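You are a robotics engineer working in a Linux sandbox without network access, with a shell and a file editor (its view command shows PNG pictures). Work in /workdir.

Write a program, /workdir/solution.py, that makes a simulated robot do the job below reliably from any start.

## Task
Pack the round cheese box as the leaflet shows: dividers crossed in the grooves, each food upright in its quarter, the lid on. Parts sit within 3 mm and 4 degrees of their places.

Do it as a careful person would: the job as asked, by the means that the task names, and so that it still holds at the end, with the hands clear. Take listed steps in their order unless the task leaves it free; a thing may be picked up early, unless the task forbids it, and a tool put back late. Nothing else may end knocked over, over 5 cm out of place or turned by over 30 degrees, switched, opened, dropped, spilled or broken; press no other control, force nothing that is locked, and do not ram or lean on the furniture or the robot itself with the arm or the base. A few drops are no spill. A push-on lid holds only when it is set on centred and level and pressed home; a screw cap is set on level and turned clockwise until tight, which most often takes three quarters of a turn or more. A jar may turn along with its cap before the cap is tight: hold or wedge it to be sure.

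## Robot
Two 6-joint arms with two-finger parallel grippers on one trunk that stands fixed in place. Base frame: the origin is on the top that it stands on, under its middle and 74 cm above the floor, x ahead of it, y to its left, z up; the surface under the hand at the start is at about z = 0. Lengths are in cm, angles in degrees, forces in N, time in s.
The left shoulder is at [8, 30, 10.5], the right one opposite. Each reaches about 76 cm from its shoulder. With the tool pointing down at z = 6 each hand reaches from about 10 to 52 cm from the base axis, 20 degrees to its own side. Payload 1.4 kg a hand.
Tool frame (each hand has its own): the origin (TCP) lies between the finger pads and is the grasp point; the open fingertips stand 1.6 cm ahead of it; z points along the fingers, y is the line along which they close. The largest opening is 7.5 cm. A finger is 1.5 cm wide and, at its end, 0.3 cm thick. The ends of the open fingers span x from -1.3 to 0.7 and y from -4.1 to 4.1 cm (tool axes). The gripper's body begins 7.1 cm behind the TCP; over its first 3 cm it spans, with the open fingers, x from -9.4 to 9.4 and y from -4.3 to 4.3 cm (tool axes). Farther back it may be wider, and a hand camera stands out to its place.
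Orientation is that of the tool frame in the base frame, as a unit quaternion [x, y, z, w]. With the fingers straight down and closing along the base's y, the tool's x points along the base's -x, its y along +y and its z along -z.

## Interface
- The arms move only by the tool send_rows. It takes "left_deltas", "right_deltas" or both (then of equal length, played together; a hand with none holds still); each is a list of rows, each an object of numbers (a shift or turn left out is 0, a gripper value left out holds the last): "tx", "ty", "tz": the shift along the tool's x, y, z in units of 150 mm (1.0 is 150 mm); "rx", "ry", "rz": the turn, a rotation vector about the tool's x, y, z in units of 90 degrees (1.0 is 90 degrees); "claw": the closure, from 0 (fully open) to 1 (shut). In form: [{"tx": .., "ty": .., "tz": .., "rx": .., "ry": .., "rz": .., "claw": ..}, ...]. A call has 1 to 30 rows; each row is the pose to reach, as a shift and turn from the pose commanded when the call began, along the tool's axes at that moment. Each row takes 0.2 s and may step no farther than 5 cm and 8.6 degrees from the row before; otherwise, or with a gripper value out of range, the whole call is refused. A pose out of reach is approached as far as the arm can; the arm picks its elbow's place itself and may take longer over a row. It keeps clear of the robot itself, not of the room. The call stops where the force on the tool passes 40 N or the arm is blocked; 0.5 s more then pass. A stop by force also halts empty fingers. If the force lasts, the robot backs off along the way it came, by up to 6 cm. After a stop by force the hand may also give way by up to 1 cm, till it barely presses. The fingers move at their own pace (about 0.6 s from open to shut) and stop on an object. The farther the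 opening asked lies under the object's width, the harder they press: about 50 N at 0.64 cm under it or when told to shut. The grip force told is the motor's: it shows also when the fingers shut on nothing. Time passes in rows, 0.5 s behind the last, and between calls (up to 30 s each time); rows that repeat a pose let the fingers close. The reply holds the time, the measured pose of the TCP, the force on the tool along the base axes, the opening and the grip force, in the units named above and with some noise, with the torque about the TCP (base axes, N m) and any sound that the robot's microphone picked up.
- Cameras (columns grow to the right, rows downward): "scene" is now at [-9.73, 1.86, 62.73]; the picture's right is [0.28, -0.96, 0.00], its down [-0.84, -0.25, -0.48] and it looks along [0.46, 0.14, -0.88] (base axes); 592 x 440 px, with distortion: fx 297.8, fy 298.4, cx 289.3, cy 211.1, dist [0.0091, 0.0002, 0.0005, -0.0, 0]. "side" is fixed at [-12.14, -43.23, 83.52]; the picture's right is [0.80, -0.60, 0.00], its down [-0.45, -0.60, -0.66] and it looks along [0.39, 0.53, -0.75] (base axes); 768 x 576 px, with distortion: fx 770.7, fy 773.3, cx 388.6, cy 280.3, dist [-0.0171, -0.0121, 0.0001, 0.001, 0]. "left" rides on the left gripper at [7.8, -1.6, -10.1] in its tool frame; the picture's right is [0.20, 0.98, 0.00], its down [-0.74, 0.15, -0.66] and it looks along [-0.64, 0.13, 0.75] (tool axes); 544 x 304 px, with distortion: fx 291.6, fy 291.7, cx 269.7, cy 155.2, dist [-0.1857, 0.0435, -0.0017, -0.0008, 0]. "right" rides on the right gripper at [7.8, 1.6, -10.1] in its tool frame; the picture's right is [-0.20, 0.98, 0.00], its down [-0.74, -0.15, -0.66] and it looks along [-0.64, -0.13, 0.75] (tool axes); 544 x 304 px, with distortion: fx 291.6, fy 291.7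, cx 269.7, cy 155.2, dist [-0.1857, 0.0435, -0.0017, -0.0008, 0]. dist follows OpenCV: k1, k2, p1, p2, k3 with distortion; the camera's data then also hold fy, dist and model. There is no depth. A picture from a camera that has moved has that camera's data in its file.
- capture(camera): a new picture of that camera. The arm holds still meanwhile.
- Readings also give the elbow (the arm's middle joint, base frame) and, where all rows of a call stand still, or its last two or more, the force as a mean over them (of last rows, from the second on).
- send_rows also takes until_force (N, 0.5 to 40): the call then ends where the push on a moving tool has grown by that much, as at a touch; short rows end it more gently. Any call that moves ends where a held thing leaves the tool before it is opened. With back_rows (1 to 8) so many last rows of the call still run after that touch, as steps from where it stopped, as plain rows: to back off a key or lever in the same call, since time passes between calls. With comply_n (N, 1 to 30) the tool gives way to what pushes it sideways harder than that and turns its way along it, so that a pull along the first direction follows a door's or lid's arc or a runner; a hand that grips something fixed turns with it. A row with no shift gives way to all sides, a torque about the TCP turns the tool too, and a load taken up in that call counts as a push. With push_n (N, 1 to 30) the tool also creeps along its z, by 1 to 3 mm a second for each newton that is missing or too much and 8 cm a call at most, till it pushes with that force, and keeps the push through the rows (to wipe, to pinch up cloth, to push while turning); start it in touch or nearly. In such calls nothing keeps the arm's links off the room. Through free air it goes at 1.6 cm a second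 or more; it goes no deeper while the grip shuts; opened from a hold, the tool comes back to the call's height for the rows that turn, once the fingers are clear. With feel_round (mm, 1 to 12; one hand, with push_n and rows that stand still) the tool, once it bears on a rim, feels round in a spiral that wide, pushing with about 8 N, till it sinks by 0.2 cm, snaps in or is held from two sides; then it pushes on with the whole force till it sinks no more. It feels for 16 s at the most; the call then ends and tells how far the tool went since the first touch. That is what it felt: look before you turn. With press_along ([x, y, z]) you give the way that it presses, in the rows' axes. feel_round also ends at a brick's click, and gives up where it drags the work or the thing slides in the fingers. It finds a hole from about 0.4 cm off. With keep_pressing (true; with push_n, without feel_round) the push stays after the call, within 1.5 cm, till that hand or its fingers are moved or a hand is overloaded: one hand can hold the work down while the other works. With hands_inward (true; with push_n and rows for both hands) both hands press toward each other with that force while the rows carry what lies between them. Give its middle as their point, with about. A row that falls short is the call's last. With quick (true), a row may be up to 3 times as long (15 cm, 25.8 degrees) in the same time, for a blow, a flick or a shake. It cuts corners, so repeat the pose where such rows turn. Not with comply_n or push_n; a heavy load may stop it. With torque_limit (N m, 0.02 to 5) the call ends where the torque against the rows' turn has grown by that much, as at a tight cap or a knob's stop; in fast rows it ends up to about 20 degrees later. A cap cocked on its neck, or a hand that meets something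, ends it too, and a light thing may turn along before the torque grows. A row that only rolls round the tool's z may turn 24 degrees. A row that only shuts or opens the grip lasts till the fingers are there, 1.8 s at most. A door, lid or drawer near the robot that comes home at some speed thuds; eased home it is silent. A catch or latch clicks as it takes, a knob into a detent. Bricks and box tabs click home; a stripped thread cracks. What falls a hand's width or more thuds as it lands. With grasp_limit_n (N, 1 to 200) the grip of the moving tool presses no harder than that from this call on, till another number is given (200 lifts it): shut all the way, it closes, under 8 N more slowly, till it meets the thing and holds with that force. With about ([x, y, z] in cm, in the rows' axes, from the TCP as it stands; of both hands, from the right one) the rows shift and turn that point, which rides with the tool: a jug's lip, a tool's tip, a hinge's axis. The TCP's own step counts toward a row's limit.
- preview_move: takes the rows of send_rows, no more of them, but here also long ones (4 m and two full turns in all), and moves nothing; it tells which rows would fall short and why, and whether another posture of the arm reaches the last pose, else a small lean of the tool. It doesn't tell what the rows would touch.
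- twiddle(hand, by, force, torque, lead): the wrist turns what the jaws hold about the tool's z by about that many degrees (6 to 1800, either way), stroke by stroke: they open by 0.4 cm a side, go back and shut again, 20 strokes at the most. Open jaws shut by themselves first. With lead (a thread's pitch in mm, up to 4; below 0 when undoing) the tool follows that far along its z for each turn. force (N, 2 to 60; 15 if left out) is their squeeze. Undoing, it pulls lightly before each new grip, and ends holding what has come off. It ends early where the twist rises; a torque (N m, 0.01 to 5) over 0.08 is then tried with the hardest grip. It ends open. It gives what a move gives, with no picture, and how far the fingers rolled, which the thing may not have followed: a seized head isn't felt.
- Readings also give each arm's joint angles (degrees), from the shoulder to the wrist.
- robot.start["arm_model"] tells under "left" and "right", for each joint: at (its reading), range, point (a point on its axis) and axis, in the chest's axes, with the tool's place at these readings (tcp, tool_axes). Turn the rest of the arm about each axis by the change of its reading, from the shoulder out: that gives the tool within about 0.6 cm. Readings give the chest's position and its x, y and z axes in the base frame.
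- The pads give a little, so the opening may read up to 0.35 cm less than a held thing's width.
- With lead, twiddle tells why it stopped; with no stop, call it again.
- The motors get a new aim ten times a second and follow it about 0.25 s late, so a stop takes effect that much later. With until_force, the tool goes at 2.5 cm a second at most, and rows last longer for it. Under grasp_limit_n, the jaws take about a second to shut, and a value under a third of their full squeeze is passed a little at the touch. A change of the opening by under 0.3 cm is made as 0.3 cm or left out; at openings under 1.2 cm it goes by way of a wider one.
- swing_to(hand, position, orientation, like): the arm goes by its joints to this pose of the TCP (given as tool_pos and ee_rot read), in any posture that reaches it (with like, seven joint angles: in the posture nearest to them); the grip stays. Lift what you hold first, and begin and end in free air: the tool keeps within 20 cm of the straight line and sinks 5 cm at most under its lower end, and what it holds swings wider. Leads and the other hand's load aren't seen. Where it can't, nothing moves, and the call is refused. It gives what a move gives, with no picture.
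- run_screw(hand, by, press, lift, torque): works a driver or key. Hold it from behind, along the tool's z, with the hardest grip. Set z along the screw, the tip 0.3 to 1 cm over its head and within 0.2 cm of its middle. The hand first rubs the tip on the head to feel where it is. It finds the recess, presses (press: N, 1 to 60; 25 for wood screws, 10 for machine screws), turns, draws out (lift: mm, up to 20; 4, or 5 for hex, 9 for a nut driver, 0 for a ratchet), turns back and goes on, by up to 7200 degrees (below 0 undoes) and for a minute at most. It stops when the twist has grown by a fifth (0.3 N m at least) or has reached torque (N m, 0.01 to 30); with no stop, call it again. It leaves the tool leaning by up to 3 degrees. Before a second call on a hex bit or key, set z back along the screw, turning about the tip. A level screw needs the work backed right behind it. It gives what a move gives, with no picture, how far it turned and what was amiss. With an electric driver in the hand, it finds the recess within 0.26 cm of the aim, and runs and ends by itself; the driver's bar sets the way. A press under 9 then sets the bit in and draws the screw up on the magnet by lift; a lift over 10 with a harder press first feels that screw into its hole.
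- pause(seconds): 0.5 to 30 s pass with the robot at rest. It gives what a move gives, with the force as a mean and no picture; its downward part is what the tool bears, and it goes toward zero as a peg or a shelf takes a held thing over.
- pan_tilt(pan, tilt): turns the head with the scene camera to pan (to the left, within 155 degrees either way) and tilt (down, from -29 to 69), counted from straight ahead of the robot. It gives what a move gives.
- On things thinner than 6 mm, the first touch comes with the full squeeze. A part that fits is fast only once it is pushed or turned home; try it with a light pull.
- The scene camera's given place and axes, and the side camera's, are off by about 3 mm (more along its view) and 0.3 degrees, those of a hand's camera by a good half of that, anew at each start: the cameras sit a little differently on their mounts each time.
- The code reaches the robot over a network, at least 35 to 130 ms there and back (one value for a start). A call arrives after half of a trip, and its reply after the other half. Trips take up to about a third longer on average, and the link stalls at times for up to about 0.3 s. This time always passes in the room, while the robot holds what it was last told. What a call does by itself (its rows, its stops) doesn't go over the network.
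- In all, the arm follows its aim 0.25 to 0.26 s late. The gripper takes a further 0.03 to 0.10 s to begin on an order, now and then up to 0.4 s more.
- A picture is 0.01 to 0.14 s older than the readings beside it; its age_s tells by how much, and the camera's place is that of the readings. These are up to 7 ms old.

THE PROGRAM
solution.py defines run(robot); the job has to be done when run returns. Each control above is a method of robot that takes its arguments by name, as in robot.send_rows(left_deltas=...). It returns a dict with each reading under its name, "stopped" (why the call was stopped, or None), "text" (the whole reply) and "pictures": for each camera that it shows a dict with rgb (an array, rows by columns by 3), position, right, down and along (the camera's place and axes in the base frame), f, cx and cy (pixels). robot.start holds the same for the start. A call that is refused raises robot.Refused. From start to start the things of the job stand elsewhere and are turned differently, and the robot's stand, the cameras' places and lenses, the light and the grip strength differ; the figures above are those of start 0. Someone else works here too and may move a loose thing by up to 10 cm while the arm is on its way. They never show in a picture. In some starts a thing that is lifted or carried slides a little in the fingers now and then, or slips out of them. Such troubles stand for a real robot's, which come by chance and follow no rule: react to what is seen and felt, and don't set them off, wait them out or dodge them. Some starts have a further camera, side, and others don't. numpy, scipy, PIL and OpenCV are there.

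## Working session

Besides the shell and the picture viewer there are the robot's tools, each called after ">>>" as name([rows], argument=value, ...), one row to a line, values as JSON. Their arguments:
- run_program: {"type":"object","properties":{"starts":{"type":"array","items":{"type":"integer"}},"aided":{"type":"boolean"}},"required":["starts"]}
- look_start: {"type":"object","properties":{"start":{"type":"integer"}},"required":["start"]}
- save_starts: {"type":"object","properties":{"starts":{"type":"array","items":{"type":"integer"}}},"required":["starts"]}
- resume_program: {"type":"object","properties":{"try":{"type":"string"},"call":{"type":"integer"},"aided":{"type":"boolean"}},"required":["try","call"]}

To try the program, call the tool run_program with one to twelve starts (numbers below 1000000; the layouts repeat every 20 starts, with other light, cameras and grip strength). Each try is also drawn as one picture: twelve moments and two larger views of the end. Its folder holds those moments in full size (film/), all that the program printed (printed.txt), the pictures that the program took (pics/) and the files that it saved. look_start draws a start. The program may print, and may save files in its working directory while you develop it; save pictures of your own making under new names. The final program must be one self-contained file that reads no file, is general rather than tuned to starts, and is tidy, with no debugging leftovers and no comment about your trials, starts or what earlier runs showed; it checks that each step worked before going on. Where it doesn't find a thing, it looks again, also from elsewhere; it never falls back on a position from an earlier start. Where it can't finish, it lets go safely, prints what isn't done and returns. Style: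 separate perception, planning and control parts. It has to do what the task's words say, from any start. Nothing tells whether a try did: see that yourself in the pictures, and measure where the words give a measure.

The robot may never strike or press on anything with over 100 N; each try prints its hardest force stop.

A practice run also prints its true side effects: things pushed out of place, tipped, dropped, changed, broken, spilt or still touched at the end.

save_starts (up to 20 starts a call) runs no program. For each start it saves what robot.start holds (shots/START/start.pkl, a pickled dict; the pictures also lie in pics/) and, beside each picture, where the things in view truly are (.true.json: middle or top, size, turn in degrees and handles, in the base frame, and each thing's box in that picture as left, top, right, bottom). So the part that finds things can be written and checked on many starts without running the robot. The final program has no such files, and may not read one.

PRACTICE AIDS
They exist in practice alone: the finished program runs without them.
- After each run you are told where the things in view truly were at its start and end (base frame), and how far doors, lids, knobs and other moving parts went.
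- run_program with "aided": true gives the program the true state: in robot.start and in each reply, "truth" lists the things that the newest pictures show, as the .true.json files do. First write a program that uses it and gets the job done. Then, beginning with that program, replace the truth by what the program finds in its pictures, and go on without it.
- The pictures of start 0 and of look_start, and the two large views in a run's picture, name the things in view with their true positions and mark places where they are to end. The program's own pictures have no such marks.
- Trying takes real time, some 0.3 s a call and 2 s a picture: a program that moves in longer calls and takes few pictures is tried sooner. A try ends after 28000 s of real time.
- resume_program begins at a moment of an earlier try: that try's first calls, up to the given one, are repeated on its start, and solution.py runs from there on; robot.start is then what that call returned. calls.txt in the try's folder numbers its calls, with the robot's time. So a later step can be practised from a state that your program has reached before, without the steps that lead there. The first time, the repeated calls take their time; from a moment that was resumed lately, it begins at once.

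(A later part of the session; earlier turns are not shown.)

```bash
cd /workdir/src; cat p0_geometry.py p1*.py
```

```text
"""Pack the round cheese box: two crossed dividers, four foods, then the lid.

The file has these parts:
  geometry    poses and rotations
  models      the shapes of the arms and of the things
  perception  edge fits in the pictures, fused into one belief about things and arm errors
  planning    grips, viewpoints and routes that are in reach and clear of everything
  control     moving one arm and its fingers
  job         the steps of the leaflet, each checked, and recovery from setbacks

Lengths are in cm, angles in degrees, forces in N. Poses are 4 x 4 matrices, or stacks of them.
"""
from collections import namedtuple
from contextlib import contextmanager, suppress
from copy import copy

import cv2
import numpy as np
from scipy.spatial.transform import Rotation

HANDS = ("left", "right")


class Setback(Exception):
    """A step did not work out; the job looks around again and retries."""


# ======================================================================================
# Geometry
# ======================================================================================

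X, Y, Z = np.eye(3)


def unit(v):
    return v / (np.linalg.norm(v, axis=-1, keepdims=True) + 1e-12)


def dot(a, b):
    return (a * b).sum(-1)


def wrap(angle, period=360):
    return (angle + period / 2) % period - period / 2


def heading(v):
    return np.degrees(np.arctan2(v[..., 1], v[..., 0]))


def level(angle):
    """The level unit vector with this heading."""
    a = np.radians(angle)
    return np.stack([np.cos(a), np.sin(a), np.zeros_like(a)], -1)


def rotation(vector):
    vector = np.asarray(vector, float)
    matrices = Rotation.from_rotvec(vector.reshape(-1, 3), degrees=True).as_matrix()
    return matrices.reshape(vector.shape[:-1] + (3, 3))


def about(axis, angle):
    return rotation(np.multiply.outer(angle, axis))


def pose(R=np.eye(3), p=(0, 0, 0)):
    R, p = np.asarray(R, float), np.asarray(p, float)
    T = np.zeros(np.broadcast_shapes(R.shape[:-2], p.shape[:-1]) + (4, 4))
    T[..., :3, :3], T[..., :3, 3], T[..., 3, 3] = R, p, 1
    return T


def invert(T):
    R = np.swapaxes(T[..., :3, :3], -1, -2)
    return pose(R, -dot(R, T[..., None, :3, 3]))


def apply(T, points):
    return points @ np.swapaxes(T[..., :3, :3], -1, -2) + T[..., None, :3, 3]


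def twist(x):
    """The pose given by a shift and a rotation vector."""
    return pose(rotation(x[..., 3:]), x[..., :3])


def untwist(T):
    turn = Rotation.from_matrix(T[..., :3, :3].reshape(-1, 3, 3)).as_rotvec(degrees=True)
    return np.concatenate([T[..., :3, 3], turn.reshape(T.shape[:-2] + (3,))], -1)


def raised(T, height):
    return pose(p=np.multiply.outer(height, Z)) @ T


def tilt_of(T):
    return np.degrees(np.arccos(np.clip(T[2, 2], -1, 1)))


def grid(*axes):
    """All combinations of the values, as one array per axis."""
    return [a.ravel() for a in np.meshgrid(*axes, indexing="ij")]


FINGERS_DOWN = np.diag([-1.0, 1.0, -1.0])


def tool_pose(p, yaw, pitch, roll=0.0):
    """The hand's camera looks towards yaw; a positive pitch points the fingers that way too."""
    return pose(about(Z, yaw) @ about(-Y, pitch) @ about(X, roll) @ FINGERS_DOWN, p)


def tool_angles(T):
    R = T[..., :3, :3] @ FINGERS_DOWN
    return (heading(R[..., 0]), np.degrees(np.arcsin(R[..., 2, 0])),
            np.degrees(np.arctan2(R[..., 2, 1], R[..., 2, 2])))


def read_tool(reply, hand):
    return pose(Rotation.from_quat(reply[hand + "_ee_rot"]).as_matrix(), reply[hand + "_tool_pos"])


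def read_camera(picture):
    axes = np.array([picture["right"], picture["down"], picture["along"]]).T
    return pose(Rotation.from_matrix(axes).as_matrix(), picture["position"])


# ======================================================================================
# Models: the arms
# ======================================================================================

MAX_OPENING = 7.5
TIP = 1.6 * Z
# Cross sections of a finger in the tool frame: z, x of its back, x of its front, thickness.
FINGER = np.array([(1.6, 0.6, -0.5, 0.3), (-0.9, 0.75, -3.1, 0.8), (-3.0, 0.85, -5.8, 1.6),
                   (-5.5, 0.85, -9.0, 2.3), (-9.0, 0.85, -9.0, 2.3)])
PALM = np.array([(x, y, z) for x in (0.7, -3, -6, -9.5) for y in (-3.7, 0, 3.7) for z in (-7, -9.5)])


def ball_gap(centres, radii, other_centres, other_radii):
    gaps = np.linalg.norm(centres[..., :, None, :] - other_centres[..., None, :, :], axis=-1)
    return (gaps - radii[:, None] - other_radii).min((-1, -2))


def finger_section(z):
    return (np.interp(z, FINGER[::-1, 0], FINGER[::-1, k]) for k in (1, 2, 3))


def finger_corners(z, opening):
    """Corners of both fingers' cross sections at the heights z, indexed [finger, height, corner]."""
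    back, front, thick = finger_section(z)
    return np.array([[(x, side * (opening / 2 + y), z) for x in (back, front) for y in (0 * z, thick)]
                     for side in (-1, 1)]).transpose(0, 3, 1, 2)


def finger_edges(opening):
    return finger_corners(np.r_[np.arange(1.6, -4, -0.25), -4.5, -5.5], opening).reshape(-1, 3)


def finger_distance(points, opening):
    """Signed distance from the fingers, of points in the tool frame."""
    x, y, z = np.moveaxis(points, -1, 0)
    back, front, thick = finger_section(z)
    out = np.abs(y) - opening / 2
    return np.maximum.reduce([x - back, 0.7 * (front - x), -out, out - thick, z - TIP[2]])


class Linkage:
    """Closed-form kinematics of one arm: a turning base, three pitch joints, a side and a roll joint."""

    MIN_BEND = 22
    UPPER_ARM = slice(0, 6)  # of the chain of links

    def __init__(self, start, hand):
        model, used = start["arm_model"][hand], [0, 1, 3, 4, 5, 6]
        points = np.array(model["point"])[used] + start["chest position"]
        axes = np.array(model["axis"])[used]
        tool = pose(np.array(model["tool_axes"]).T, np.add(model["tcp"], start["chest position"]))
        wrist = points[5] + axes[5] * dot(points[4] - points[5], axes[5])
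        self.wrist = apply(invert(tool), wrist[None])[0]
        self.base = points[0] * (1, 1, 0)
        self.shoulder = np.linalg.norm((points[1] - points[0])[:2]), points[1, 2]
        self.lengths = np.linalg.norm(np.diff([*points[1:4], wrist], axis=0), axis=1)
        zero = self.solve(tool)[0] - np.array(model["at"])[used]
        self.limits = np.array(model["range"])[used] + zero[:, None]
        self.limits[0] = -120, 120
        self.limits[2, 0] = self.MIN_BEND
        self.mount = invert(read_tool(start, hand)) @ read_camera(start["pictures"][hand])

    def solve(self, T):
        """Joint angles, a point on each joint's axis, and the axes, for the tool pose T."""
        upper, fore, short = self.lengths
        wrist = T[..., :3, :3] @ self.wrist + T[..., :3, 3]
        out = unit((wrist - self.base) * (1, 1, 0))
        across, fingers = np.cross(Z, out), T[..., :3, 2]
        down = unit(fingers - across * dot(fingers, across)[..., None])
        side_axis = np.cross(down, across)
        shoulder = self.base + out * self.shoulder[0] + Z * self.shoulder[1]
        knuckle = wrist - short * down
        span = np.linalg.norm(knuckle - shoulder, axis=-1)
        bend = np.arccos(np.clip((span ** 2 - upper ** 2 - fore ** 2) / (2 * upper * fore), -1, 1))
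        lean = (np.arctan2(dot(knuckle - shoulder, out), (knuckle - shoulder)[..., 2])
                - np.arctan2(fore * np.sin(bend), upper + fore * np.cos(bend)))
        elbow = shoulder + upper * (out * np.sin(lean)[..., None] + Z * np.cos(lean)[..., None])
        dip = np.pi - np.arctan2(dot(down, out), -down[..., 2])
        angles = np.stack([np.arctan2(out[..., 1], out[..., 0]), lean, bend, dip - lean - bend,
                           np.arcsin(dot(fingers, across)),
                           np.arctan2(dot(side_axis, T[..., :3, 1]), -dot(side_axis, T[..., :3, 0]))], -1)
        points = np.stack(np.broadcast_arrays(self.base, shoulder, elbow, knuckle, wrist, wrist), -2)
        axes = np.stack(np.broadcast_arrays(Z, across, across, across, side_axis, fingers), -2)
        return np.degrees(angles), points, axes

    def slack(self, T):
        """Degrees left to the nearest joint limit; negative when T is out of reach."""
        angles = self.solve(T)[0]
        return np.minimum(angles - self.limits[:, 0], self.limits[:, 1] - angles).min(-1)

    def turned(self, T, angles):
        """The tool pose T after each joint has turned by its angle."""
        _, points, axes = self.solve(T)
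        for joint in range(5, -1, -1):
            R = rotation(axes[..., joint, :] * angles[..., joint, None])
            T = pose(R, points[..., joint, :] - dot(R, points[..., None, joint, :])) @ T
        return T

    def gravity(self, T):
        """Rough torque (N m) of the arm's weight about each joint."""
        _, points, axes = self.solve(T)
        _, shoulder, elbow, knuckle = np.moveaxis(points, -2, 0)[:4]
        hand = T[..., :3, :3] @ (self.wrist + 4.6 * Z) + T[..., :3, 3]
        loads = [((shoulder + elbow) / 2, 0.8, 1), (elbow, 0.5, 1), ((elbow + knuckle) / 2, 0.6, 2),
                 (knuckle, 0.4, 2), (hand, 0.9, 5)]
        return sum(dot(axes, np.cross(centre[..., None, :] - points, -0.0981 * mass * Z)) * (np.arange(6) <= joint)
                   for centre, mass, joint in loads)

    def links(self, T):
        """Centres and radii of a chain of balls that covers the arm up to its wrist."""
        points = self.solve(T)[1]
        chain = [(points[..., 0, :] + 6 * Z, 5.5)]
        for a, b, count, radius in ((1, 2, 5, 4.8), (2, 3, 5, 4.5), (3, 4, 2, 4.0)):
            chain += [(points[..., a, :] + (points[..., b, :] - points[..., a, :]) * k / count, radius)
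                      for k in range(count)]
        chain.append((points[..., 4, :], 4.0))
        return np.stack([c for c, _ in chain], -2), np.array([r for _, r in chain])

    def housing(self, T):
        """Balls that cover the hand's motor, its camera and its palm."""
        camera = self.mount[:3, 3]
        centres = np.vstack([self.wrist + 5.5 * Z, camera * (0.4, 0.5, 1.1), camera, PALM])
        return apply(T, centres), np.r_[3.5, 2.0, 2.3, np.full(len(PALM), 0.8)]

    def self_gap(self, T):
        """From the hand to its own shoulder and upper arm; the robot won't go where this is negative."""
        (centres, radii), (hand, sizes) = self.links(T), self.housing(T)
        return ball_gap(hand, sizes + 0.4 * (sizes > 1), centres[..., self.UPPER_ARM, :], radii[self.UPPER_ARM])

    def balls(self, T, fingers=np.zeros((0, 3))):
        """The links and the housing, and these points on the fingers."""
        centres, radii = zip(self.links(T), self.housing(T), (apply(T, fingers), np.zeros(len(fingers))))
        return np.concatenate(centres, -2), np.concatenate(radii)


# ======================================================================================
# Models: the things
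# ======================================================================================
# A thing's frame has its origin under its middle, z up. Colours are "tones": the logarithms of
# brightness, of red over green and of green over blue, less those of the wooden table.
# An edge is a row of: point, tangent, a direction across it, and the way the tone changes in
# that direction (zero if it may change in any way).
# A patch is a row of: point, tone, tolerance.

ANY, BRIGHTER, GREENER, YELLOWER = np.array([(0, 0, 0), (1, 0, 0), (-0.45, -0.89, 0), (0.5, 0.4, 0.77)])
WOOD = (0.0, 0.0, 0.0, 0.4, 0.06, 0.09)
TRAY_FLOOR = 0.4


def edges_along(points, tangents, across, change):
    return np.hstack(np.broadcast_arrays(points, tangents, np.array(across, float), change))


def line_edges(a, b, count, across, change):
    a, b = np.array(a, float), np.array(b, float)
    return edges_along(a + np.outer((np.arange(count) + 0.5) / count, b - a), unit(b - a), across, change)


def spokes(count):
    return level(np.linspace(0, 360, 2 * count, endpoint=False)[1::2])


def ring_edges(out, radius, z, across, change):
    return edges_along(out * radius + z * Z, np.cross(Z, out), across, change)


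def facing(out, eye, radius):
    """The spokes on the side of a cylinder that the eye sees squarely."""
    return out[out @ eye > radius + 0.2 * np.hypot(*eye[:2])]


def drum_edges(eye, radius, low, high, fillet, count=40, top=True, foot=True):
    """The outline of a cylinder round z with rounded rims."""
    out, rows = spokes(count), []
    far = out @ eye < radius
    for z, way, wanted in ((high - fillet, Z, top), (low + fillet, -Z, foot)):
        if wanted:
            arc = out[far == (way @ (eye - z * Z) > 0)]
            core, tangent = arc * (radius - fillet) + z * Z, np.cross(Z, arc)
            normal = unit(np.cross(tangent, eye - core))
            normal *= np.sign(dot(normal, arc + way))[:, None]
            rows.append(edges_along(core + fillet * normal, tangent, normal, ANY))
    distance = np.hypot(*eye[:2])
    if distance > radius + 1:
        for side in level(heading(eye) + np.array([-1, 1]) * np.degrees(np.arccos(radius / distance))):
            rows.append(line_edges(side * radius + (low + fillet) * Z, side * radius + (high - fillet) * Z,
                                   max(2, round(2 * (high - low))), side, ANY))
    return np.vstack(rows)


def patches_at(points, colour):
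    return np.hstack([points, np.tile(colour, (len(points), 1))])


def block_distance(points, centre, half):
    gap = np.abs(points - centre) - half
    return np.linalg.norm(np.maximum(gap, 0), axis=-1) + np.minimum(gap.max(-1), 0)


def drum_distance(points, radius, low, high, bore=None):
    r = np.hypot(points[..., 0], points[..., 1])
    radial = r - radius if bore is None else np.maximum(r - radius, bore - r)
    axial = np.maximum(low - points[..., 2], points[..., 2] - high)
    return np.hypot(np.maximum(radial, 0), np.maximum(axial, 0)) + np.minimum(np.maximum(radial, axial), 0)


def tips_at(points, yaw, pitch, roll=0.0):
    """Tool poses with the fingertips at the points."""
    return tool_pose(points, yaw, pitch, roll) @ pose(p=-TIP)


# A way to rest: the thing's pose over a spot on the ground, and the turns about the vertical that
# are worth trying, as seen from a camera.
Posture = namedtuple("Posture", "pose yaws")


class Thing:
    """A shape that can be found in pictures and kept clear of."""

    name = ""
    radius = height = 0.0
    symmetry = 0  # the least turn about z that leaves it unchanged; 0 for a round thing

    def postures(self):
        """The upright one comes first."""
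        yaws = {0: [0.0], 180: np.arange(-84.0, 90, 6), 360: np.arange(-44.0, 45, 4)}[self.symmetry]
        return [Posture(np.eye(4), yaws)]

    def edges(self, eye):
        """The edges that show from the eye, which is given in the thing's frame."""
        raise NotImplementedError

    def patches(self, eye):
        """Spots of known colour that show from the eye."""
        raise NotImplementedError

    def distance(self, points):
        """Signed distance from the thing's surface."""
        return drum_distance(points, self.radius, 0, self.height)

    def hull(self):
        """Points round its underside and its top."""
        return np.vstack([spokes(16) * self.radius + z * Z for z in (0, self.height)])

    def middle(self, T):
        return T[..., :3, 3] + self.height / 2 * T[..., :3, 2]

    def wobble(self):
        """Shifts and turns about its middle that each move its outline by about 1 cm."""
        arms = np.cross(np.eye(3)[:, None], self.hull() - self.height / 2 * Z)
        return np.r_[1, 1, 1, np.degrees(0.9 / np.linalg.norm(arms, axis=-1).max(1))]


class Box(Thing):
    name, radius, height = "box", 8.7, 5.6
    bore, floor, rib_radius, rib_top = 8.33, 0.5, 7.54, 4.8
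    band = (-0.8, -0.38, -0.04, 0.5, 0.22, 0.18)

    def __init__(self):
        self.grooves_known = False
        self.filled = set()  # headings of the pairs of grooves that hold a divider

    def shows_inside(self, eye, edges):
        points = edges[:, :3]
        at_rim = points + (eye - points) * ((self.height - points[:, 2]) / (eye[2] - points[:, 2]))[:, None]
        return edges[np.hypot(at_rim[:, 0], at_rim[:, 1]) < self.bore - 0.2]

    def groove_edges(self, eye):
        """The ribs beside the empty grooves, and the tops of the dividers in the others."""
        rows = [np.zeros((0, 12))]
        for yaw in (0, 90, 180, 270):
            out = level(yaw)
            for side in (np.cross(Z, out), np.cross(out, Z)):
                if yaw % 180 in self.filled:
                    top = side * Divider.width / 2 + (self.floor + Divider.height) * Z
                    rows.append(line_edges(top + 0.8 * out, top + 7.4 * out, 14, -side,
                                           BRIGHTER if side @ eye > 1 else ANY))
                elif out @ eye < 5.5:
                    for offset, across in ((0.264, side), (0.70, -side)):
                        foot = out * self.rib_radius + side * offset
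                        rows.append(line_edges(foot + Z, foot + 4.1 * Z, 12, across, BRIGHTER))
        return self.shows_inside(eye, np.vstack(rows))

    def edges(self, eye):
        out = spokes(120)
        far, near, floor = out[out @ eye < 6], out[out @ eye > 11], out[::2][out[::2] @ eye < 5]
        rows = [ring_edges(far, self.bore, self.height, far, BRIGHTER),
                ring_edges(out, self.radius, self.height, out, ANY),
                ring_edges(near, 8.75, 1.226, Z, GREENER), ring_edges(near, 8.75, 3.309, -Z, GREENER),
                self.shows_inside(eye, ring_edges(floor, self.bore, 0.42, -floor, BRIGHTER))]
        return np.vstack(rows + [self.groove_edges(eye)] * self.grooves_known)

    def patches(self, eye):
        return np.vstack([patches_at(facing(spokes(24), eye, 8.75) * 8.75 + 2.27 * Z, self.band),
                          patches_at(spokes(12) * 8.52 + self.height * Z, (0.1, 0, 0, 0.5, 0.08, 0.12))])

    def distance(self, points):
        ribs = np.stack([np.abs(points[..., :2]).max(-1), np.abs(points[..., :2]).min(-1), points[..., 2]], -1)
        return np.minimum.reduce([drum_distance(points, self.radius, 0, self.height, self.bore),
                                  drum_distance(points, self.radius, 0, self.floor),
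                                  block_distance(ribs, (8.0, 0, 2.4), (0.45, 0.7, 2.4))])


class Leaflet(Thing):
    """The leaflet's foot runs along x, and it leans back towards y."""

    name, radius, height, symmetry = "leaflet", 21.0, 26.5, 360
    slope = about(-X, 29)
    paper = (0.2, -0.1, -0.18, 0.25, 0.04, 0.05)

    def edges(self, eye):
        up, half = self.slope[:, 2], self.radius * X
        return np.vstack([line_edges(0.4 * up - half, 0.4 * up + half, 40, up, (0.4, -0.45, -0.8))]
                         + [line_edges(s * half + up, s * half + 12 * up, 12, s * X, ANY) for s in (-1, 1)])

    def patches(self, eye):
        row = np.outer(np.linspace(-19.5, 19.5, 10), X)
        return np.vstack([patches_at(row + 2.2 * self.slope[:, 2], self.paper),
                          patches_at(row[::3] - 1.5 * Y, WOOD),
                          patches_at(np.outer((-23, 23), X) + Y, WOOD)])

    def distance(self, points):
        return block_distance(points @ self.slope, (0, 5, 15), (self.radius, 5, 16))


# Tool poses in a part's frame to choose from, how well each holds it, its width there and the force to use.
Grips = namedtuple("Grips", "poses merits width squeeze")


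class Part(Thing):
    """A thing to be packed."""

    play = (1.2, 2.0)  # by how much the open fingers are wider than it: at least, and where there is room
    seat = None        # its pose in the packed box, whose x points right and y away from the robot
    tolerance = None   # from that pose: sideways, in height and in degrees

    def grips(self):
        """The grips by which it can be packed."""
        raise NotImplementedError

    def rescue_grips(self):
        """The grips by which it can be picked up when it has fallen over."""
        return self.grips()

    def turns(self):
        """Turns about z that leave it unchanged."""
        return pose(about(Z, np.arange(0.0, 360, self.symmetry or 7.5)))


class Divider(Part):
    radius, height, width, symmetry = 8.2, 4.4, 0.4, 180
    entry, tolerance = Box.rib_top, (0.5, 0.25, 2.0)
    colour = (-0.5, 0.1, 0.09, 0.55, 0.07, 0.1)

    def __init__(self, name, notch_up, yaw):
        self.name, self.notch_up, self.yaw = name, notch_up, yaw
        self.seat = pose(about(Z, yaw), Box.floor * Z)

    def postures(self):
        return super().postures() + [  # flat on the ground, and on the blocks of its tray
            Posture(pose(about(X, 90), (0, self.height / 2, z)), np.arange(-84.0, 90, 6))
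            for z in (self.width / 2, 1.8)]

    def edges(self, eye):
        near, top = np.sign(eye[1]) * 0.2 * Y, self.height * Z
        low, high = (2.4, 4.1) if self.notch_up else (0.3, 2.0)
        rows = [line_edges(near + (x, 0, low), near + (x, 0, high), 5, X, ANY) for x in (-0.27, 0.27)]
        for out in (X, -X):
            inner, outer = 0.8 * out, 7.8 * out
            rim = top + (-near if eye[2] > self.height else near)
            rows.append(line_edges(rim + inner, rim + outer, 18, Z, ANY))
            if eye[2] - self.height > abs(eye[1]):
                rows.append(line_edges(top + near + inner, top + near + outer, 18, -near, BRIGHTER))
            if abs(eye[1]) > 1:
                foot = -near if eye[2] < 0 else near
                rows.append(line_edges(foot + inner, foot + outer, 18, -Z, ANY))
            end = self.radius * out + (-near if out @ eye > self.radius else near)
            rows.append(line_edges(end + 0.4 * Z, end + 4.0 * Z, 12, out, ANY))
        return np.vstack(rows)

    def patches(self, eye):
        """On its face; seen edge-on, that mirrors its surroundings, and then on its upper edge."""
        x, z = grid((-7.4, -5, -2.5, 2.5, 5, 7.4), (1.2, 3.2))
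        if abs(unit(eye)[1]) < 0.2:
            z = 0 * x + self.height * (eye[2] > 0)
        return patches_at(np.c_[x, 0 * x, z], self.colour)

    def distance(self, points):
        return block_distance(points, (0, 0, self.height / 2), (self.radius, self.width / 2, self.height / 2))

    def hull(self):
        return np.stack(grid(np.linspace(-self.radius, self.radius, 17), (-0.2, 0.2), (0, self.height)), -1)

    def grips(self):
        offset, depth, pitch = grid((-4, -3.2, -2.6, 2.6, 3.2, 4), (1.5, 2.1), np.arange(-10.0, 41, 5))
        merits = -np.abs(pitch - 18) / 60 - np.abs(offset) / 5 + 0.1 * (offset > 0) + depth
        return Grips(tips_at(np.c_[offset, 0 * offset, self.height - depth], 0, pitch), merits, self.width, 40)

    def rescue_grips(self):
        """From one long edge to the other."""
        offset, pitch = grid((-2.0, -1.3, 1.3, 2.0), np.arange(-10.0, 31, 5))
        lying = tips_at(np.c_[offset, 0 * offset - self.height / 2, 0 * offset - 0.25], 0, pitch)
        both_ways = np.concatenate([lying, pose(about(Z, 180), -self.height * Y) @ lying])
        return Grips(pose(about(X, -90)) @ both_ways, np.tile(-np.abs(pitch - 5) / 40, 2), self.height, 12)


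class Food(Part):
    """A round food; rings are its printed edges: radius, height and the change of tone upwards."""

    play, tolerance = (0.45, 1.6), (0.25, 0.3, 3.0)

    def __init__(self, name, quarter, radius, height, fillet, squeeze, top, side, rings=()):
        self.name, self.radius, self.height, self.fillet = name, radius, height, fillet
        self.top, self.side, self.rings = top, side, rings
        self.squeeze = squeeze
        self.seat = pose(p=(3.25 * quarter[0], 3.25 * quarter[1], Box.floor))

    def silhouette(self, eye):
        return drum_edges(eye, self.radius, 0, self.height, self.fillet)

    def postures(self):
        lying = pose(about(Y, 90), (-self.height / 2, 0, self.radius))
        return super().postures() + [Posture(lying, np.arange(0.0, 360, 22.5))]

    def edges(self, eye):
        near = facing(spokes(40), eye, self.radius)
        return np.vstack([self.silhouette(eye)]
                         + [ring_edges(near, r, z, Z, change) for r, z, change in self.rings])

    def patches(self, eye):
        z, colour = self.side
        top = spokes(8 if eye[2] > self.height + 2 else 0) * (self.radius - 0.7) + self.height * Z
        return np.vstack([patches_at(top, self.top),
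                          patches_at(facing(spokes(12), eye, self.radius) * self.radius + z * Z, colour)])

    def grips(self):
        shift, depth, pitch = grid((-0.4, 0.0, 0.4, 0.8), (1.3, 1.7), np.arange(10.0, 41, 5))
        merits = -np.abs(pitch - 20) / 100 - np.abs(shift) / 4 + depth / 4
        poses = tips_at(np.c_[shift, 0 * shift, self.height - depth], 0, pitch)
        return Grips(poses, merits, 2 * self.radius, self.squeeze)

    def rescue_grips(self):
        """Across its middle, from the side or from below, which leaves its top free."""
        pitch = np.arange(120.0, 286, 5)
        poses = tips_at(self.height / 2 * Z, 0, pitch) @ pose(p=0.8 * Z)
        return Grips(poses, -np.abs(pitch - 210) / 200, 2 * self.radius, self.squeeze)


class Jar(Food):
    cap_radius, cap_foot = 2.03, 3.33

    def postures(self):
        return super().postures() + [Posture(pose(about(X, 180), self.height * Z), [0.0])]

    def silhouette(self, eye):
        return np.vstack([drum_edges(eye, self.cap_radius, self.cap_foot, self.height, 0.05, foot=False),
                          drum_edges(eye, self.radius, 0, 3.2, 0.2, top=False)])


class Lid(Part):
    name, radius, height = "lid", 9.14, 4.0
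    entry, tolerance = Box.height, (0.7, 0.18, 1.5)
    top, knob_foot, knob_radius = 1.62, 2.5, 1.27
    seat = pose(p=4.5 * Z)

    def edges(self, eye):
        out = spokes(100)
        near = facing(out, eye, self.radius)
        return np.vstack([drum_edges(eye, self.knob_radius, self.knob_foot, self.height, 0.25, count=24),
                          ring_edges(out, self.radius, self.top, out, ANY),
                          ring_edges(near, self.radius, 0, Z, ANY),
                          ring_edges(out, 7.29, self.top, out, GREENER),
                          ring_edges(out, 7.64, self.top, -out, GREENER)])

    def patches(self, eye):
        return np.vstack([patches_at(spokes(4) * 0.6 + self.height * Z, (-0.7, 0.12, -0.1, 0.45, 0.1, 0.12)),
                          patches_at(spokes(8) * 8.4 + self.top * Z, (0.2, -0.01, 0.03, 0.35, 0.06, 0.09))])

    def distance(self, points):
        return np.minimum(drum_distance(points, self.radius, 0, self.top),
                          drum_distance(points, self.knob_radius, 0, self.height))

    def hull(self):
        return np.vstack([spokes(24) * self.radius, spokes(24) * self.radius + self.top * Z,
                          spokes(8) * self.knob_radius + self.height * Z])

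    def grips(self):
        pitch = np.arange(5.0, 36, 5)
        return Grips(tips_at((self.top + 0.5) * Z, 0, pitch), -np.abs(pitch - 18) / 60, 2 * self.knob_radius, 40)


def leaflet_steps():
    """The parts in the order in which the leaflet packs them, each with its seat."""
    red, white = (-0.6, 0.7, -0.22, 0.6, 0.3, 0.12), (0.25, -0.11, -0.17, 0.45, 0.05, 0.07)
    return [
        Divider("divider with its notch up", True, 0),
        Divider("divider with its notch down", False, 90),
        Food("cheddar", (1, 1), 2.28, 3.72, 0.28, 6, red, (2.0, red)),
        Food("crackers", (-1, 1), 2.155, 4.05, 0.05, 6,
             (0.12, 0.08, 0.18, 0.35, 0.06, 0.08), (2.0, (-0.7, -0.6, -0.6, 0.6, 0.3, 0.25)),
             [(2.15, 1.15, -YELLOWER), (2.15, 2.85, YELLOWER), (2.13, 4.03, BRIGHTER)]),
        Food("goat cheese", (-1, -1), 2.1, 3.5, 0.15, 5,
             white, (2.4, (-0.1, -0.08, -0.14, 0.45, 0.06, 0.08)), [(2.06, 3.46, BRIGHTER)]),
        Jar("jar", (1, -1), 2.09, 4.27, 0.05, 7,
            (-0.2, 0.1, 0.58, 0.7, 0.12, 0.25), (1.5, (-0.3, -0.07, -0.12, 0.6, 0.08, 0.12)),
            [(2.09, 0.67, BRIGHTER), (2.09, 2.28, -BRIGHTER), (2.03, 3.33, YELLOWER)]),
        Lid(),
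    ]
```

```bash
cd /workdir/src; cat p2*.py | head -330
```

```text
# ======================================================================================
# Perception: finding a shape in one picture
# ======================================================================================

TONE_MIX = np.array([[0.3, 1, 0], [0.55, -1, 1], [0.15, 0, -1]], np.float32)
GAMMA = 2.4

Fit = namedtuple("Fit", "pose information pull edges_seen edges_found colour")


class View:
    """One picture, with its lens and a mask of the pixels that the robot itself doesn't cover."""

    def __init__(self, camera, picture):
        self.camera, self.read_pose = camera, read_camera(picture)
        self.pose = self.read_pose  # until the belief has corrected it
        self.focal = np.array([picture["f"], picture.get("fy", picture["f"])])
        self.centre = np.array([picture["cx"], picture["cy"]])
        self.distortion = picture.get("dist", np.zeros(5))
        rgb = picture["rgb"].astype(np.float32)
        self.light = cv2.GaussianBlur(((rgb + 14) / 128) ** GAMMA, (0, 0), 0.6)
        tone = np.log(cv2.GaussianBlur(rgb, (0, 0), 0.6) + 20) @ TONE_MIX
        wood = tone[::4, ::4][(tone[::4, ::4] > (4.2, 0.1, 0.2)).all(-1)]
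        self.tone = tone - (np.median(wood, 0) if len(wood) > 200 else np.float32((5.0, 0.2, 0.3)))
        self.burnt = cv2.blur((rgb[..., [1, 0, 1]] > 246).astype(np.float32), (3, 3))
        self.free = np.zeros(rgb.shape[:2], np.uint8)
        self.free[2:-2, 2:-2] = 1

    def project(self, T, points):
        q = apply(T, points)
        depth = np.maximum(q[..., 2], 0.5)
        x, y = q[..., 0] / depth, q[..., 1] / depth
        k1, k2, p1, p2, k3 = self.distortion
        r2 = np.minimum(x * x + y * y, 4)
        k = 1 + r2 * (k1 + r2 * (k2 + r2 * k3))
        return np.stack([x * k + 2 * p1 * x * y + p2 * (r2 + 2 * x * x),
                         y * k + p1 * (r2 + 2 * y * y) + 2 * p2 * x * y], -1) * self.focal + self.centre

    @staticmethod
    def sample(image, pixels, mode=cv2.INTER_LINEAR):
        flat = pixels.reshape(-1, 2).astype(np.float32)
        rows = np.resize(flat, (len(flat) // 1024 + 1, 1024, 2))
        values = cv2.remap(image, rows, None, mode).reshape((-1,) + image.shape[2:])
        return values[:len(flat)].reshape(pixels.shape[:-1] + image.shape[2:])

    def shows(self, pixels):
        return self.sample(self.free, pixels, cv2.INTER_NEAREST) > 0

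    def hide(self, T, points, margin=4):
        """Mask the convex hull of the points, if they lie before the camera."""
        if apply(T, points)[:, 2].min() > 0.5:
            hull = cv2.convexHull(np.round(self.project(T, points)).astype(np.int32))
            cv2.fillConvexPoly(self.free, hull, 0)
            cv2.polylines(self.free, [hull], True, 0, 2 * margin)

    def normals(self, T, edges):
        """Where the edges lie in the picture, and the unit vectors across them."""
        pixels = self.project(T, edges[:, :3])
        along = self.project(T, edges[:, :3] + 0.01 * edges[:, 3:6]) - pixels
        across = self.project(T, edges[:, :3] + 0.01 * edges[:, 6:9]) - pixels
        normal = unit(along[..., ::-1] * (-1, 1))
        return pixels, normal * np.where(dot(normal, across) < 0, -1, 1)[..., None]


def edge_strength(step, change):
    return np.where(change.any(-1), dot(step, change), np.linalg.norm(step, axis=-1))


def mean_seen(values, seen, unseen=0.25):
    """The mean over the last axis, drawn towards a middling value where little is seen."""
    weights = np.where(seen, 1, 0.35)
    return (np.where(seen, values, unseen) * weights).sum(-1) / np.maximum(weights.sum(-1), 1e-6)


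def edge_score(view, T, edges, span, clear=True):
    pixels, normal = view.normals(T, edges)
    step = view.sample(view.tone, pixels + span * normal) - view.sample(view.tone, pixels - span * normal)
    return mean_seen(np.clip(edge_strength(step, edges[:, 9:]) / 0.2, -0.5, 1), view.shows(pixels) & clear)


def colour_match(view, T, patches):
    pixels = view.project(T, patches[:, :3])
    off = (view.sample(view.tone, pixels) - patches[:, 3:6]) / patches[:, 6:]
    off = np.where((off < 0) & (view.sample(view.burnt, pixels) > 0.3), 0, off)
    return np.exp(-dot(off, off) / 4), view.shows(pixels)


def thinned(rows, count):
    return rows[::max(1, round(len(rows) / count))]


def match_edges(view, T, edges, reach):
    """Look across each edge for the nearest clear step of tone; gives pixels, normals and weights."""
    pixels, normal = view.normals(T, edges)
    offsets = np.arange(-reach - 1.5, reach + 1.6, 0.5)
    line = pixels[:, None] + offsets[:, None] * normal[:, None]
    light = sum(view.sample(view.light, line + k * normal[:, None, ::-1] * (-1, 1)) for k in (-1.2, 0, 1.2))
    profile = light / (light.mean(1, keepdims=True) + 1e-4) @ TONE_MIX / GAMMA
    strength = edge_strength(profile[:, 4:] - profile[:, :-4], edges[:, None, 9:])
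    before, at, after, offsets = strength[:, :-2], strength[:, 1:-1], strength[:, 2:], offsets[3:-3]
    peaks = (at >= before) & (at > after) & view.shows(line[:, 3:-3])
    appeal = peaks * np.sqrt(np.maximum(at, 0)) * np.exp(-0.5 * (offsets / reach) ** 2)
    best = np.arange(len(edges)), appeal.argmax(1)
    shift = offsets[best[1]] + 0.25 * (before - after)[best] / np.minimum((before - 2 * at + after)[best], -1e-6)
    weight = np.clip((at[best] - 0.025) / 0.08, 0, 1) * (appeal[best] > 0)
    return pixels + (shift * (weight > 0))[:, None] * normal, normal, weight


class Search:
    """Finds a thing near its expected pose in the camera's frame.

    spread is the covariance of that pose, as a twist in the thing's frame. unblocked tells
    which of some points in that frame no other thing hides.
    """

    def __init__(self, view, thing, expected, spread, unblocked):
        self.view, self.thing, self.unblocked = view, thing, unblocked
        self.expected, self.spread, self.root = expected, spread, np.linalg.cholesky(spread)
        points = thing.edges(invert(expected)[:3, 3])[:, :3]
        pixels = view.project(self.pose_at(np.vstack([np.zeros(6), self.root.T])), points)
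        self.in_view = view.shows(pixels[0])
        self.in_view[self.in_view] = unblocked(points[self.in_view])
        self.blur = np.sqrt(np.median(((pixels[1:] - pixels[0]) ** 2).sum((0, 2))))  # in pixels

    def pose_at(self, x):
        return self.expected @ twist(x)

    def model(self, T):
        eye = invert(T)[:3, 3]
        return [rows[self.unblocked(rows[:, :3])] for rows in (self.thing.edges(eye), self.thing.patches(eye))]

    def rough(self, random):
        """A likely twist, by sampling ever closer round the best poses so far."""
        edges, patches = self.model(self.expected)
        edges, root, blur = thinned(edges, 90), self.root, self.blur
        best, step = np.zeros((1, 6)), 1.4
        while step * blur > 2.5:
            draws = best[random.integers(len(best), size=700)] + step * random.standard_normal((700, 6))
            draws = np.vstack([best, draws])
            T = self.pose_at(draws @ root.T)
            score = (edge_score(self.view, T, edges, np.clip(step * blur / 5, 1.5, 4))
                     + 0.6 * mean_seen(*colour_match(self.view, T, patches)) - 0.004 * dot(draws, draws))
            best, step = draws[np.argsort(-score)[:12]], step * 0.45
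        return root @ best[0]

    def refine(self, x):
        """Fit the edges robustly, starting from the twist x."""
        view, prior = self.view, np.linalg.inv(self.spread)
        for reach in (5, 4, 3, 2, 2):
            edges, patches = self.model(self.pose_at(x))
            edges = edges[view.shows(view.project(self.pose_at(x), edges[:, :3]))]
            if len(edges) < 12:
                return None
            target, normal, weight = match_edges(view, self.pose_at(x), edges, reach)
            nudged = self.pose_at(x) @ twist(np.vstack([np.zeros(6), 1e-3 * np.eye(6)]))
            offsets = dot(view.project(nudged, edges[:, :3]) - target, normal)
            residual, J, step = offsets[0], (offsets[1:] - offsets[0]).T / 1e-3, np.zeros(6)
            for scale in np.geomspace(reach, max(0.6, reach / 5), 8):
                weighted = J.T * weight / (1 + ((residual + J @ step) / scale) ** 2) ** 2 / max(1, scale) ** 2
                step = -np.linalg.solve(weighted @ J + prior, weighted @ residual + prior @ x)
            x, residual = untwist(twist(x) @ twist(step)), residual + J @ step
        match, seen = colour_match(view, self.pose_at(x), patches)
        return Fit(self.pose_at(x), weighted @ J, -weighted @ residual, len(edges),
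                   np.mean(np.minimum(2 * weight, 1) * (np.abs(residual) < 1)),
                   match[seen].mean() if seen.sum() > 2 else np.nan)

    def run(self, random):
        """The best fit, or None if too little of the thing is in view to judge."""
        if self.in_view.sum() < 16 or self.in_view.mean() < min(0.3, self.blur / 40):
            return None
        unmoved = self.refine(np.zeros(6))
        moved = [self.refine(x) for x in (self.rough(random), self.rough(random)) if x.any()]
        return max(filter(None, [unmoved, *moved]), default=None,
                   key=lambda fit: fit_merit(fit) + 0.04 * (fit is unmoved))


def fit_merit(fit):
    return fit.edges_found + 0.5 * np.nan_to_num(fit.colour, nan=0.4)


def is_sound(fit):
    return fit is not None and fit.edges_found > 0.45 and not fit.colour < 0.3


def scan(view, thing, posture, spots, count):
    """The likeliest of the spots for the thing to rest on, as level poses."""
    world, eye = invert(view.pose), view.pose[:3, 3]
    spots = spots[view.shows(view.project(world, spots + Z))]
    if not len(spots):
        return []
    away = pose(about(Z, heading(spots - eye) - 90), spots)
    typical_eye = np.median(apply(invert(away), eye[None]), 0)
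    shortlist = []
    for turn in pose(about(Z, np.array(posture.yaws))):
        model_eye = apply(invert(turn @ posture.pose), typical_eye)[0]
        T = world @ away @ turn @ posture.pose
        colour = mean_seen(*colour_match(view, T, thing.patches(model_eye)), unseen=0.1)
        keep = np.argsort(-colour)[:3000 // len(posture.yaws)]
        edges = thinned(thing.edges(model_eye), 80)
        span = max(1.6, 0.25 * view.focal[0] / np.linalg.norm(typical_eye))
        shortlist.append((away[keep] @ turn, colour[keep] + edge_score(view, T[keep], edges, span)))
    T, scores = map(np.concatenate, zip(*shortlist))
    T, found = T[np.argsort(-scores)], []
    while len(T) and len(found) < count:
        found.append(T[0])
        apart = np.linalg.norm(T[:, :3, 3] - T[0, :3, 3], axis=1) > 2.5
        T = T[apart | (T[:, :3, 0] @ T[0, :3, 0] < 0.5)]
    return found


def find_trays(view):
    """Outlines of the trays on the table, and their bare spots as rows of x, y and free radius."""
    cell = 0.5
    x, y = np.meshgrid(np.arange(0, 60, cell), np.arange(-50, 80, cell), indexing="ij")
    pixels = view.project(invert(view.pose), np.stack([x, y, 0 * x + TRAY_FLOOR], -1))
    tone = view.sample(view.tone, pixels)
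    blue = ((tone[..., 1] < -0.15) & (tone[..., 2] < -0.2) & view.shows(pixels)).astype(np.uint8)
    count, labels = cv2.connectedComponents(cv2.morphologyEx(blue, cv2.MORPH_OPEN, np.ones((2, 2), np.uint8)))
    outlines = [cv2.convexHull(np.c_[x[labels == k], y[labels == k]].astype(np.float32))
                for k in range(1, count) if (labels == k).sum() > 240]
    room = cv2.distanceTransform(blue, cv2.DIST_L2, 5) * cell
    return outlines, np.stack([x, y, room], -1)[room > 0]


# ======================================================================================
# Perception: the belief about where everything truly is
# ======================================================================================

NUDGED = np.array([0.5, 0.5, 0, 0, 0, 2])        # how far a resting thing may have been pushed, in level axes
WEDGED = np.array([0.03, 0.03, 0.3, 1, 1, 0.2])  # how far a divider or the lid may stand proud of its seat
SLIPPED = np.array([0.2, 0, 0.6, 0, 5, 0])       # how far a held thing may have slid, in the tool's axes


class Belief:
    """An extended Kalman filter over the things' poses and the errors of the arms and cameras.

    The arms' readings are off by degrees, so each picture of a thing also calibrates the arm
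    that took it. A thing's pose is kept relative to its carrier: the table (None), the box or
    a hand. Methods that take x work on a stack of states, which gives their derivatives.
    """

    PLAY = np.array([0.08, 0.08, 0.1, 0.15, 0.25, 0.25])  # joint errors that change as the arm moves

    def __init__(self, start, linkages):
        self.linkages = linkages
        self.mean, self.cov, self.slots = np.zeros(0), np.zeros((0, 0)), {}
        self.carrier, self.anchor, self.lost, self.dropped = {}, {}, set(), set()
        self.reading = {hand: read_tool(start, hand) for hand in HANDS}
        self.opening = {hand: start[hand + "_grip_width"] for hand in HANDS}
        self.head = read_camera(start["pictures"]["scene"])
        self.reset("scene", [0.3, 0.3, 0.5, 0.3, 0.3, 0.3])
        for hand in HANDS:
            self.reset((hand, "offset"), [1, 1, 1.2, 2, 3, 3.5])
            self.reset((hand, "flex"), [0.01, 0.1, 0.15, 0.4, 0.6, 0.3], [0, 0.1, 0.2, 0.6, 1, 0.5])
            self.reset((hand, "play"), self.PLAY)
            self.reset((hand, "shift"), [1, 1, 1])
            self.reset((hand, "mount"), [0.17, 0.17, 0.2, 0.2, 0.2, 0.2])

    @contextmanager
    def supposing(self):
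        """Whatever is changed within this block is undone at its end."""
        saved = {name: copy(value) for name, value in vars(self).items()}
        yield
        vars(self).update(saved)

    def reset(self, key, sigma, mean=0.0):
        if key not in self.slots:
            self.slots[key] = slice(len(self.mean), len(self.mean) + len(sigma))
            self.mean, self.cov = np.pad(self.mean, (0, len(sigma))), np.pad(self.cov, (0, len(sigma)))
        slot = self.slots[key]
        self.mean[slot], self.cov[slot], self.cov[:, slot] = mean, 0, 0
        self.loosen(key, sigma)

    def loosen(self, key, sigma):
        self.cov[self.slots[key], self.slots[key]] += np.diag(np.square(sigma))

    def spread(self, thing, sigma):
        """As a covariance in the thing's frame, errors given in the axes of its hand, or else in level axes."""
        T = self.place(thing)
        if self.carrier[thing] in HANDS:
            frame = invert(T) @ self.tool(self.carrier[thing])
        else:
            frame = invert(T) @ pose(p=thing.middle(T))
        root = untwist(frame @ twist(1e-3 * np.diag(sigma)) @ invert(frame)) / 1e-3
        return root.T @ root

    def unsettle(self, thing, sigma):
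        self.cov[self.slots[thing], self.slots[thing]] += self.spread(thing, sigma)

    def value(self, key, x):
        return (self.mean if x is None else x)[..., self.slots[key]]

    def note_reading(self, hand, reading):
        step = untwist(invert(self.reading[hand]) @ reading)
        kept = np.exp(-(np.linalg.norm(step[:3]) + np.linalg.norm(step[3:]) / 3) / 12)
        slot = self.slots[hand, "play"]
        self.mean[slot] *= kept
        self.cov[slot] *= kept
        self.cov[:, slot] *= kept
        self.loosen((hand, "play"), self.PLAY * np.sqrt(1 - kept ** 2))
        self.reading[hand] = reading

    def tool(self, hand, x=None, reading=None):
        """The true pose of the tool."""
        T = self.reading[hand] if reading is None else reading
        errors = (self.value((hand, "offset"), x) + self.value((hand, "play"), x)
                  + self.value((hand, "flex"), x) * self.linkages[hand].gravity(T))
        return pose(p=self.value((hand, "shift"), x)) @ self.linkages[hand].turned(T, errors)

    def reading_for(self, hand, target, rounds=4):
        """What the arm reads when its tool truly is at the target."""
        reading = target
        for _ in range(rounds):
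            reading = reading @ invert(self.tool(hand, reading=reading)) @ target
        return reading

    def camera(self, name, x=None):
        if name == "scene":
            return self.head @ twist(self.value("scene", x))
        return self.tool(name, x) @ self.linkages[name].mount @ twist(self.value((name, "mount"), x))

    def place(self, item, x=None):
        """The true pose of the table (None), a hand or a thing."""
        if item is None:
            return np.eye(4)
        if item in HANDS:
            return self.tool(item, x)
        return self.place(self.carrier[item], x) @ self.anchor[item] @ twist(self.value(item, x))

    def middle(self, thing):
```

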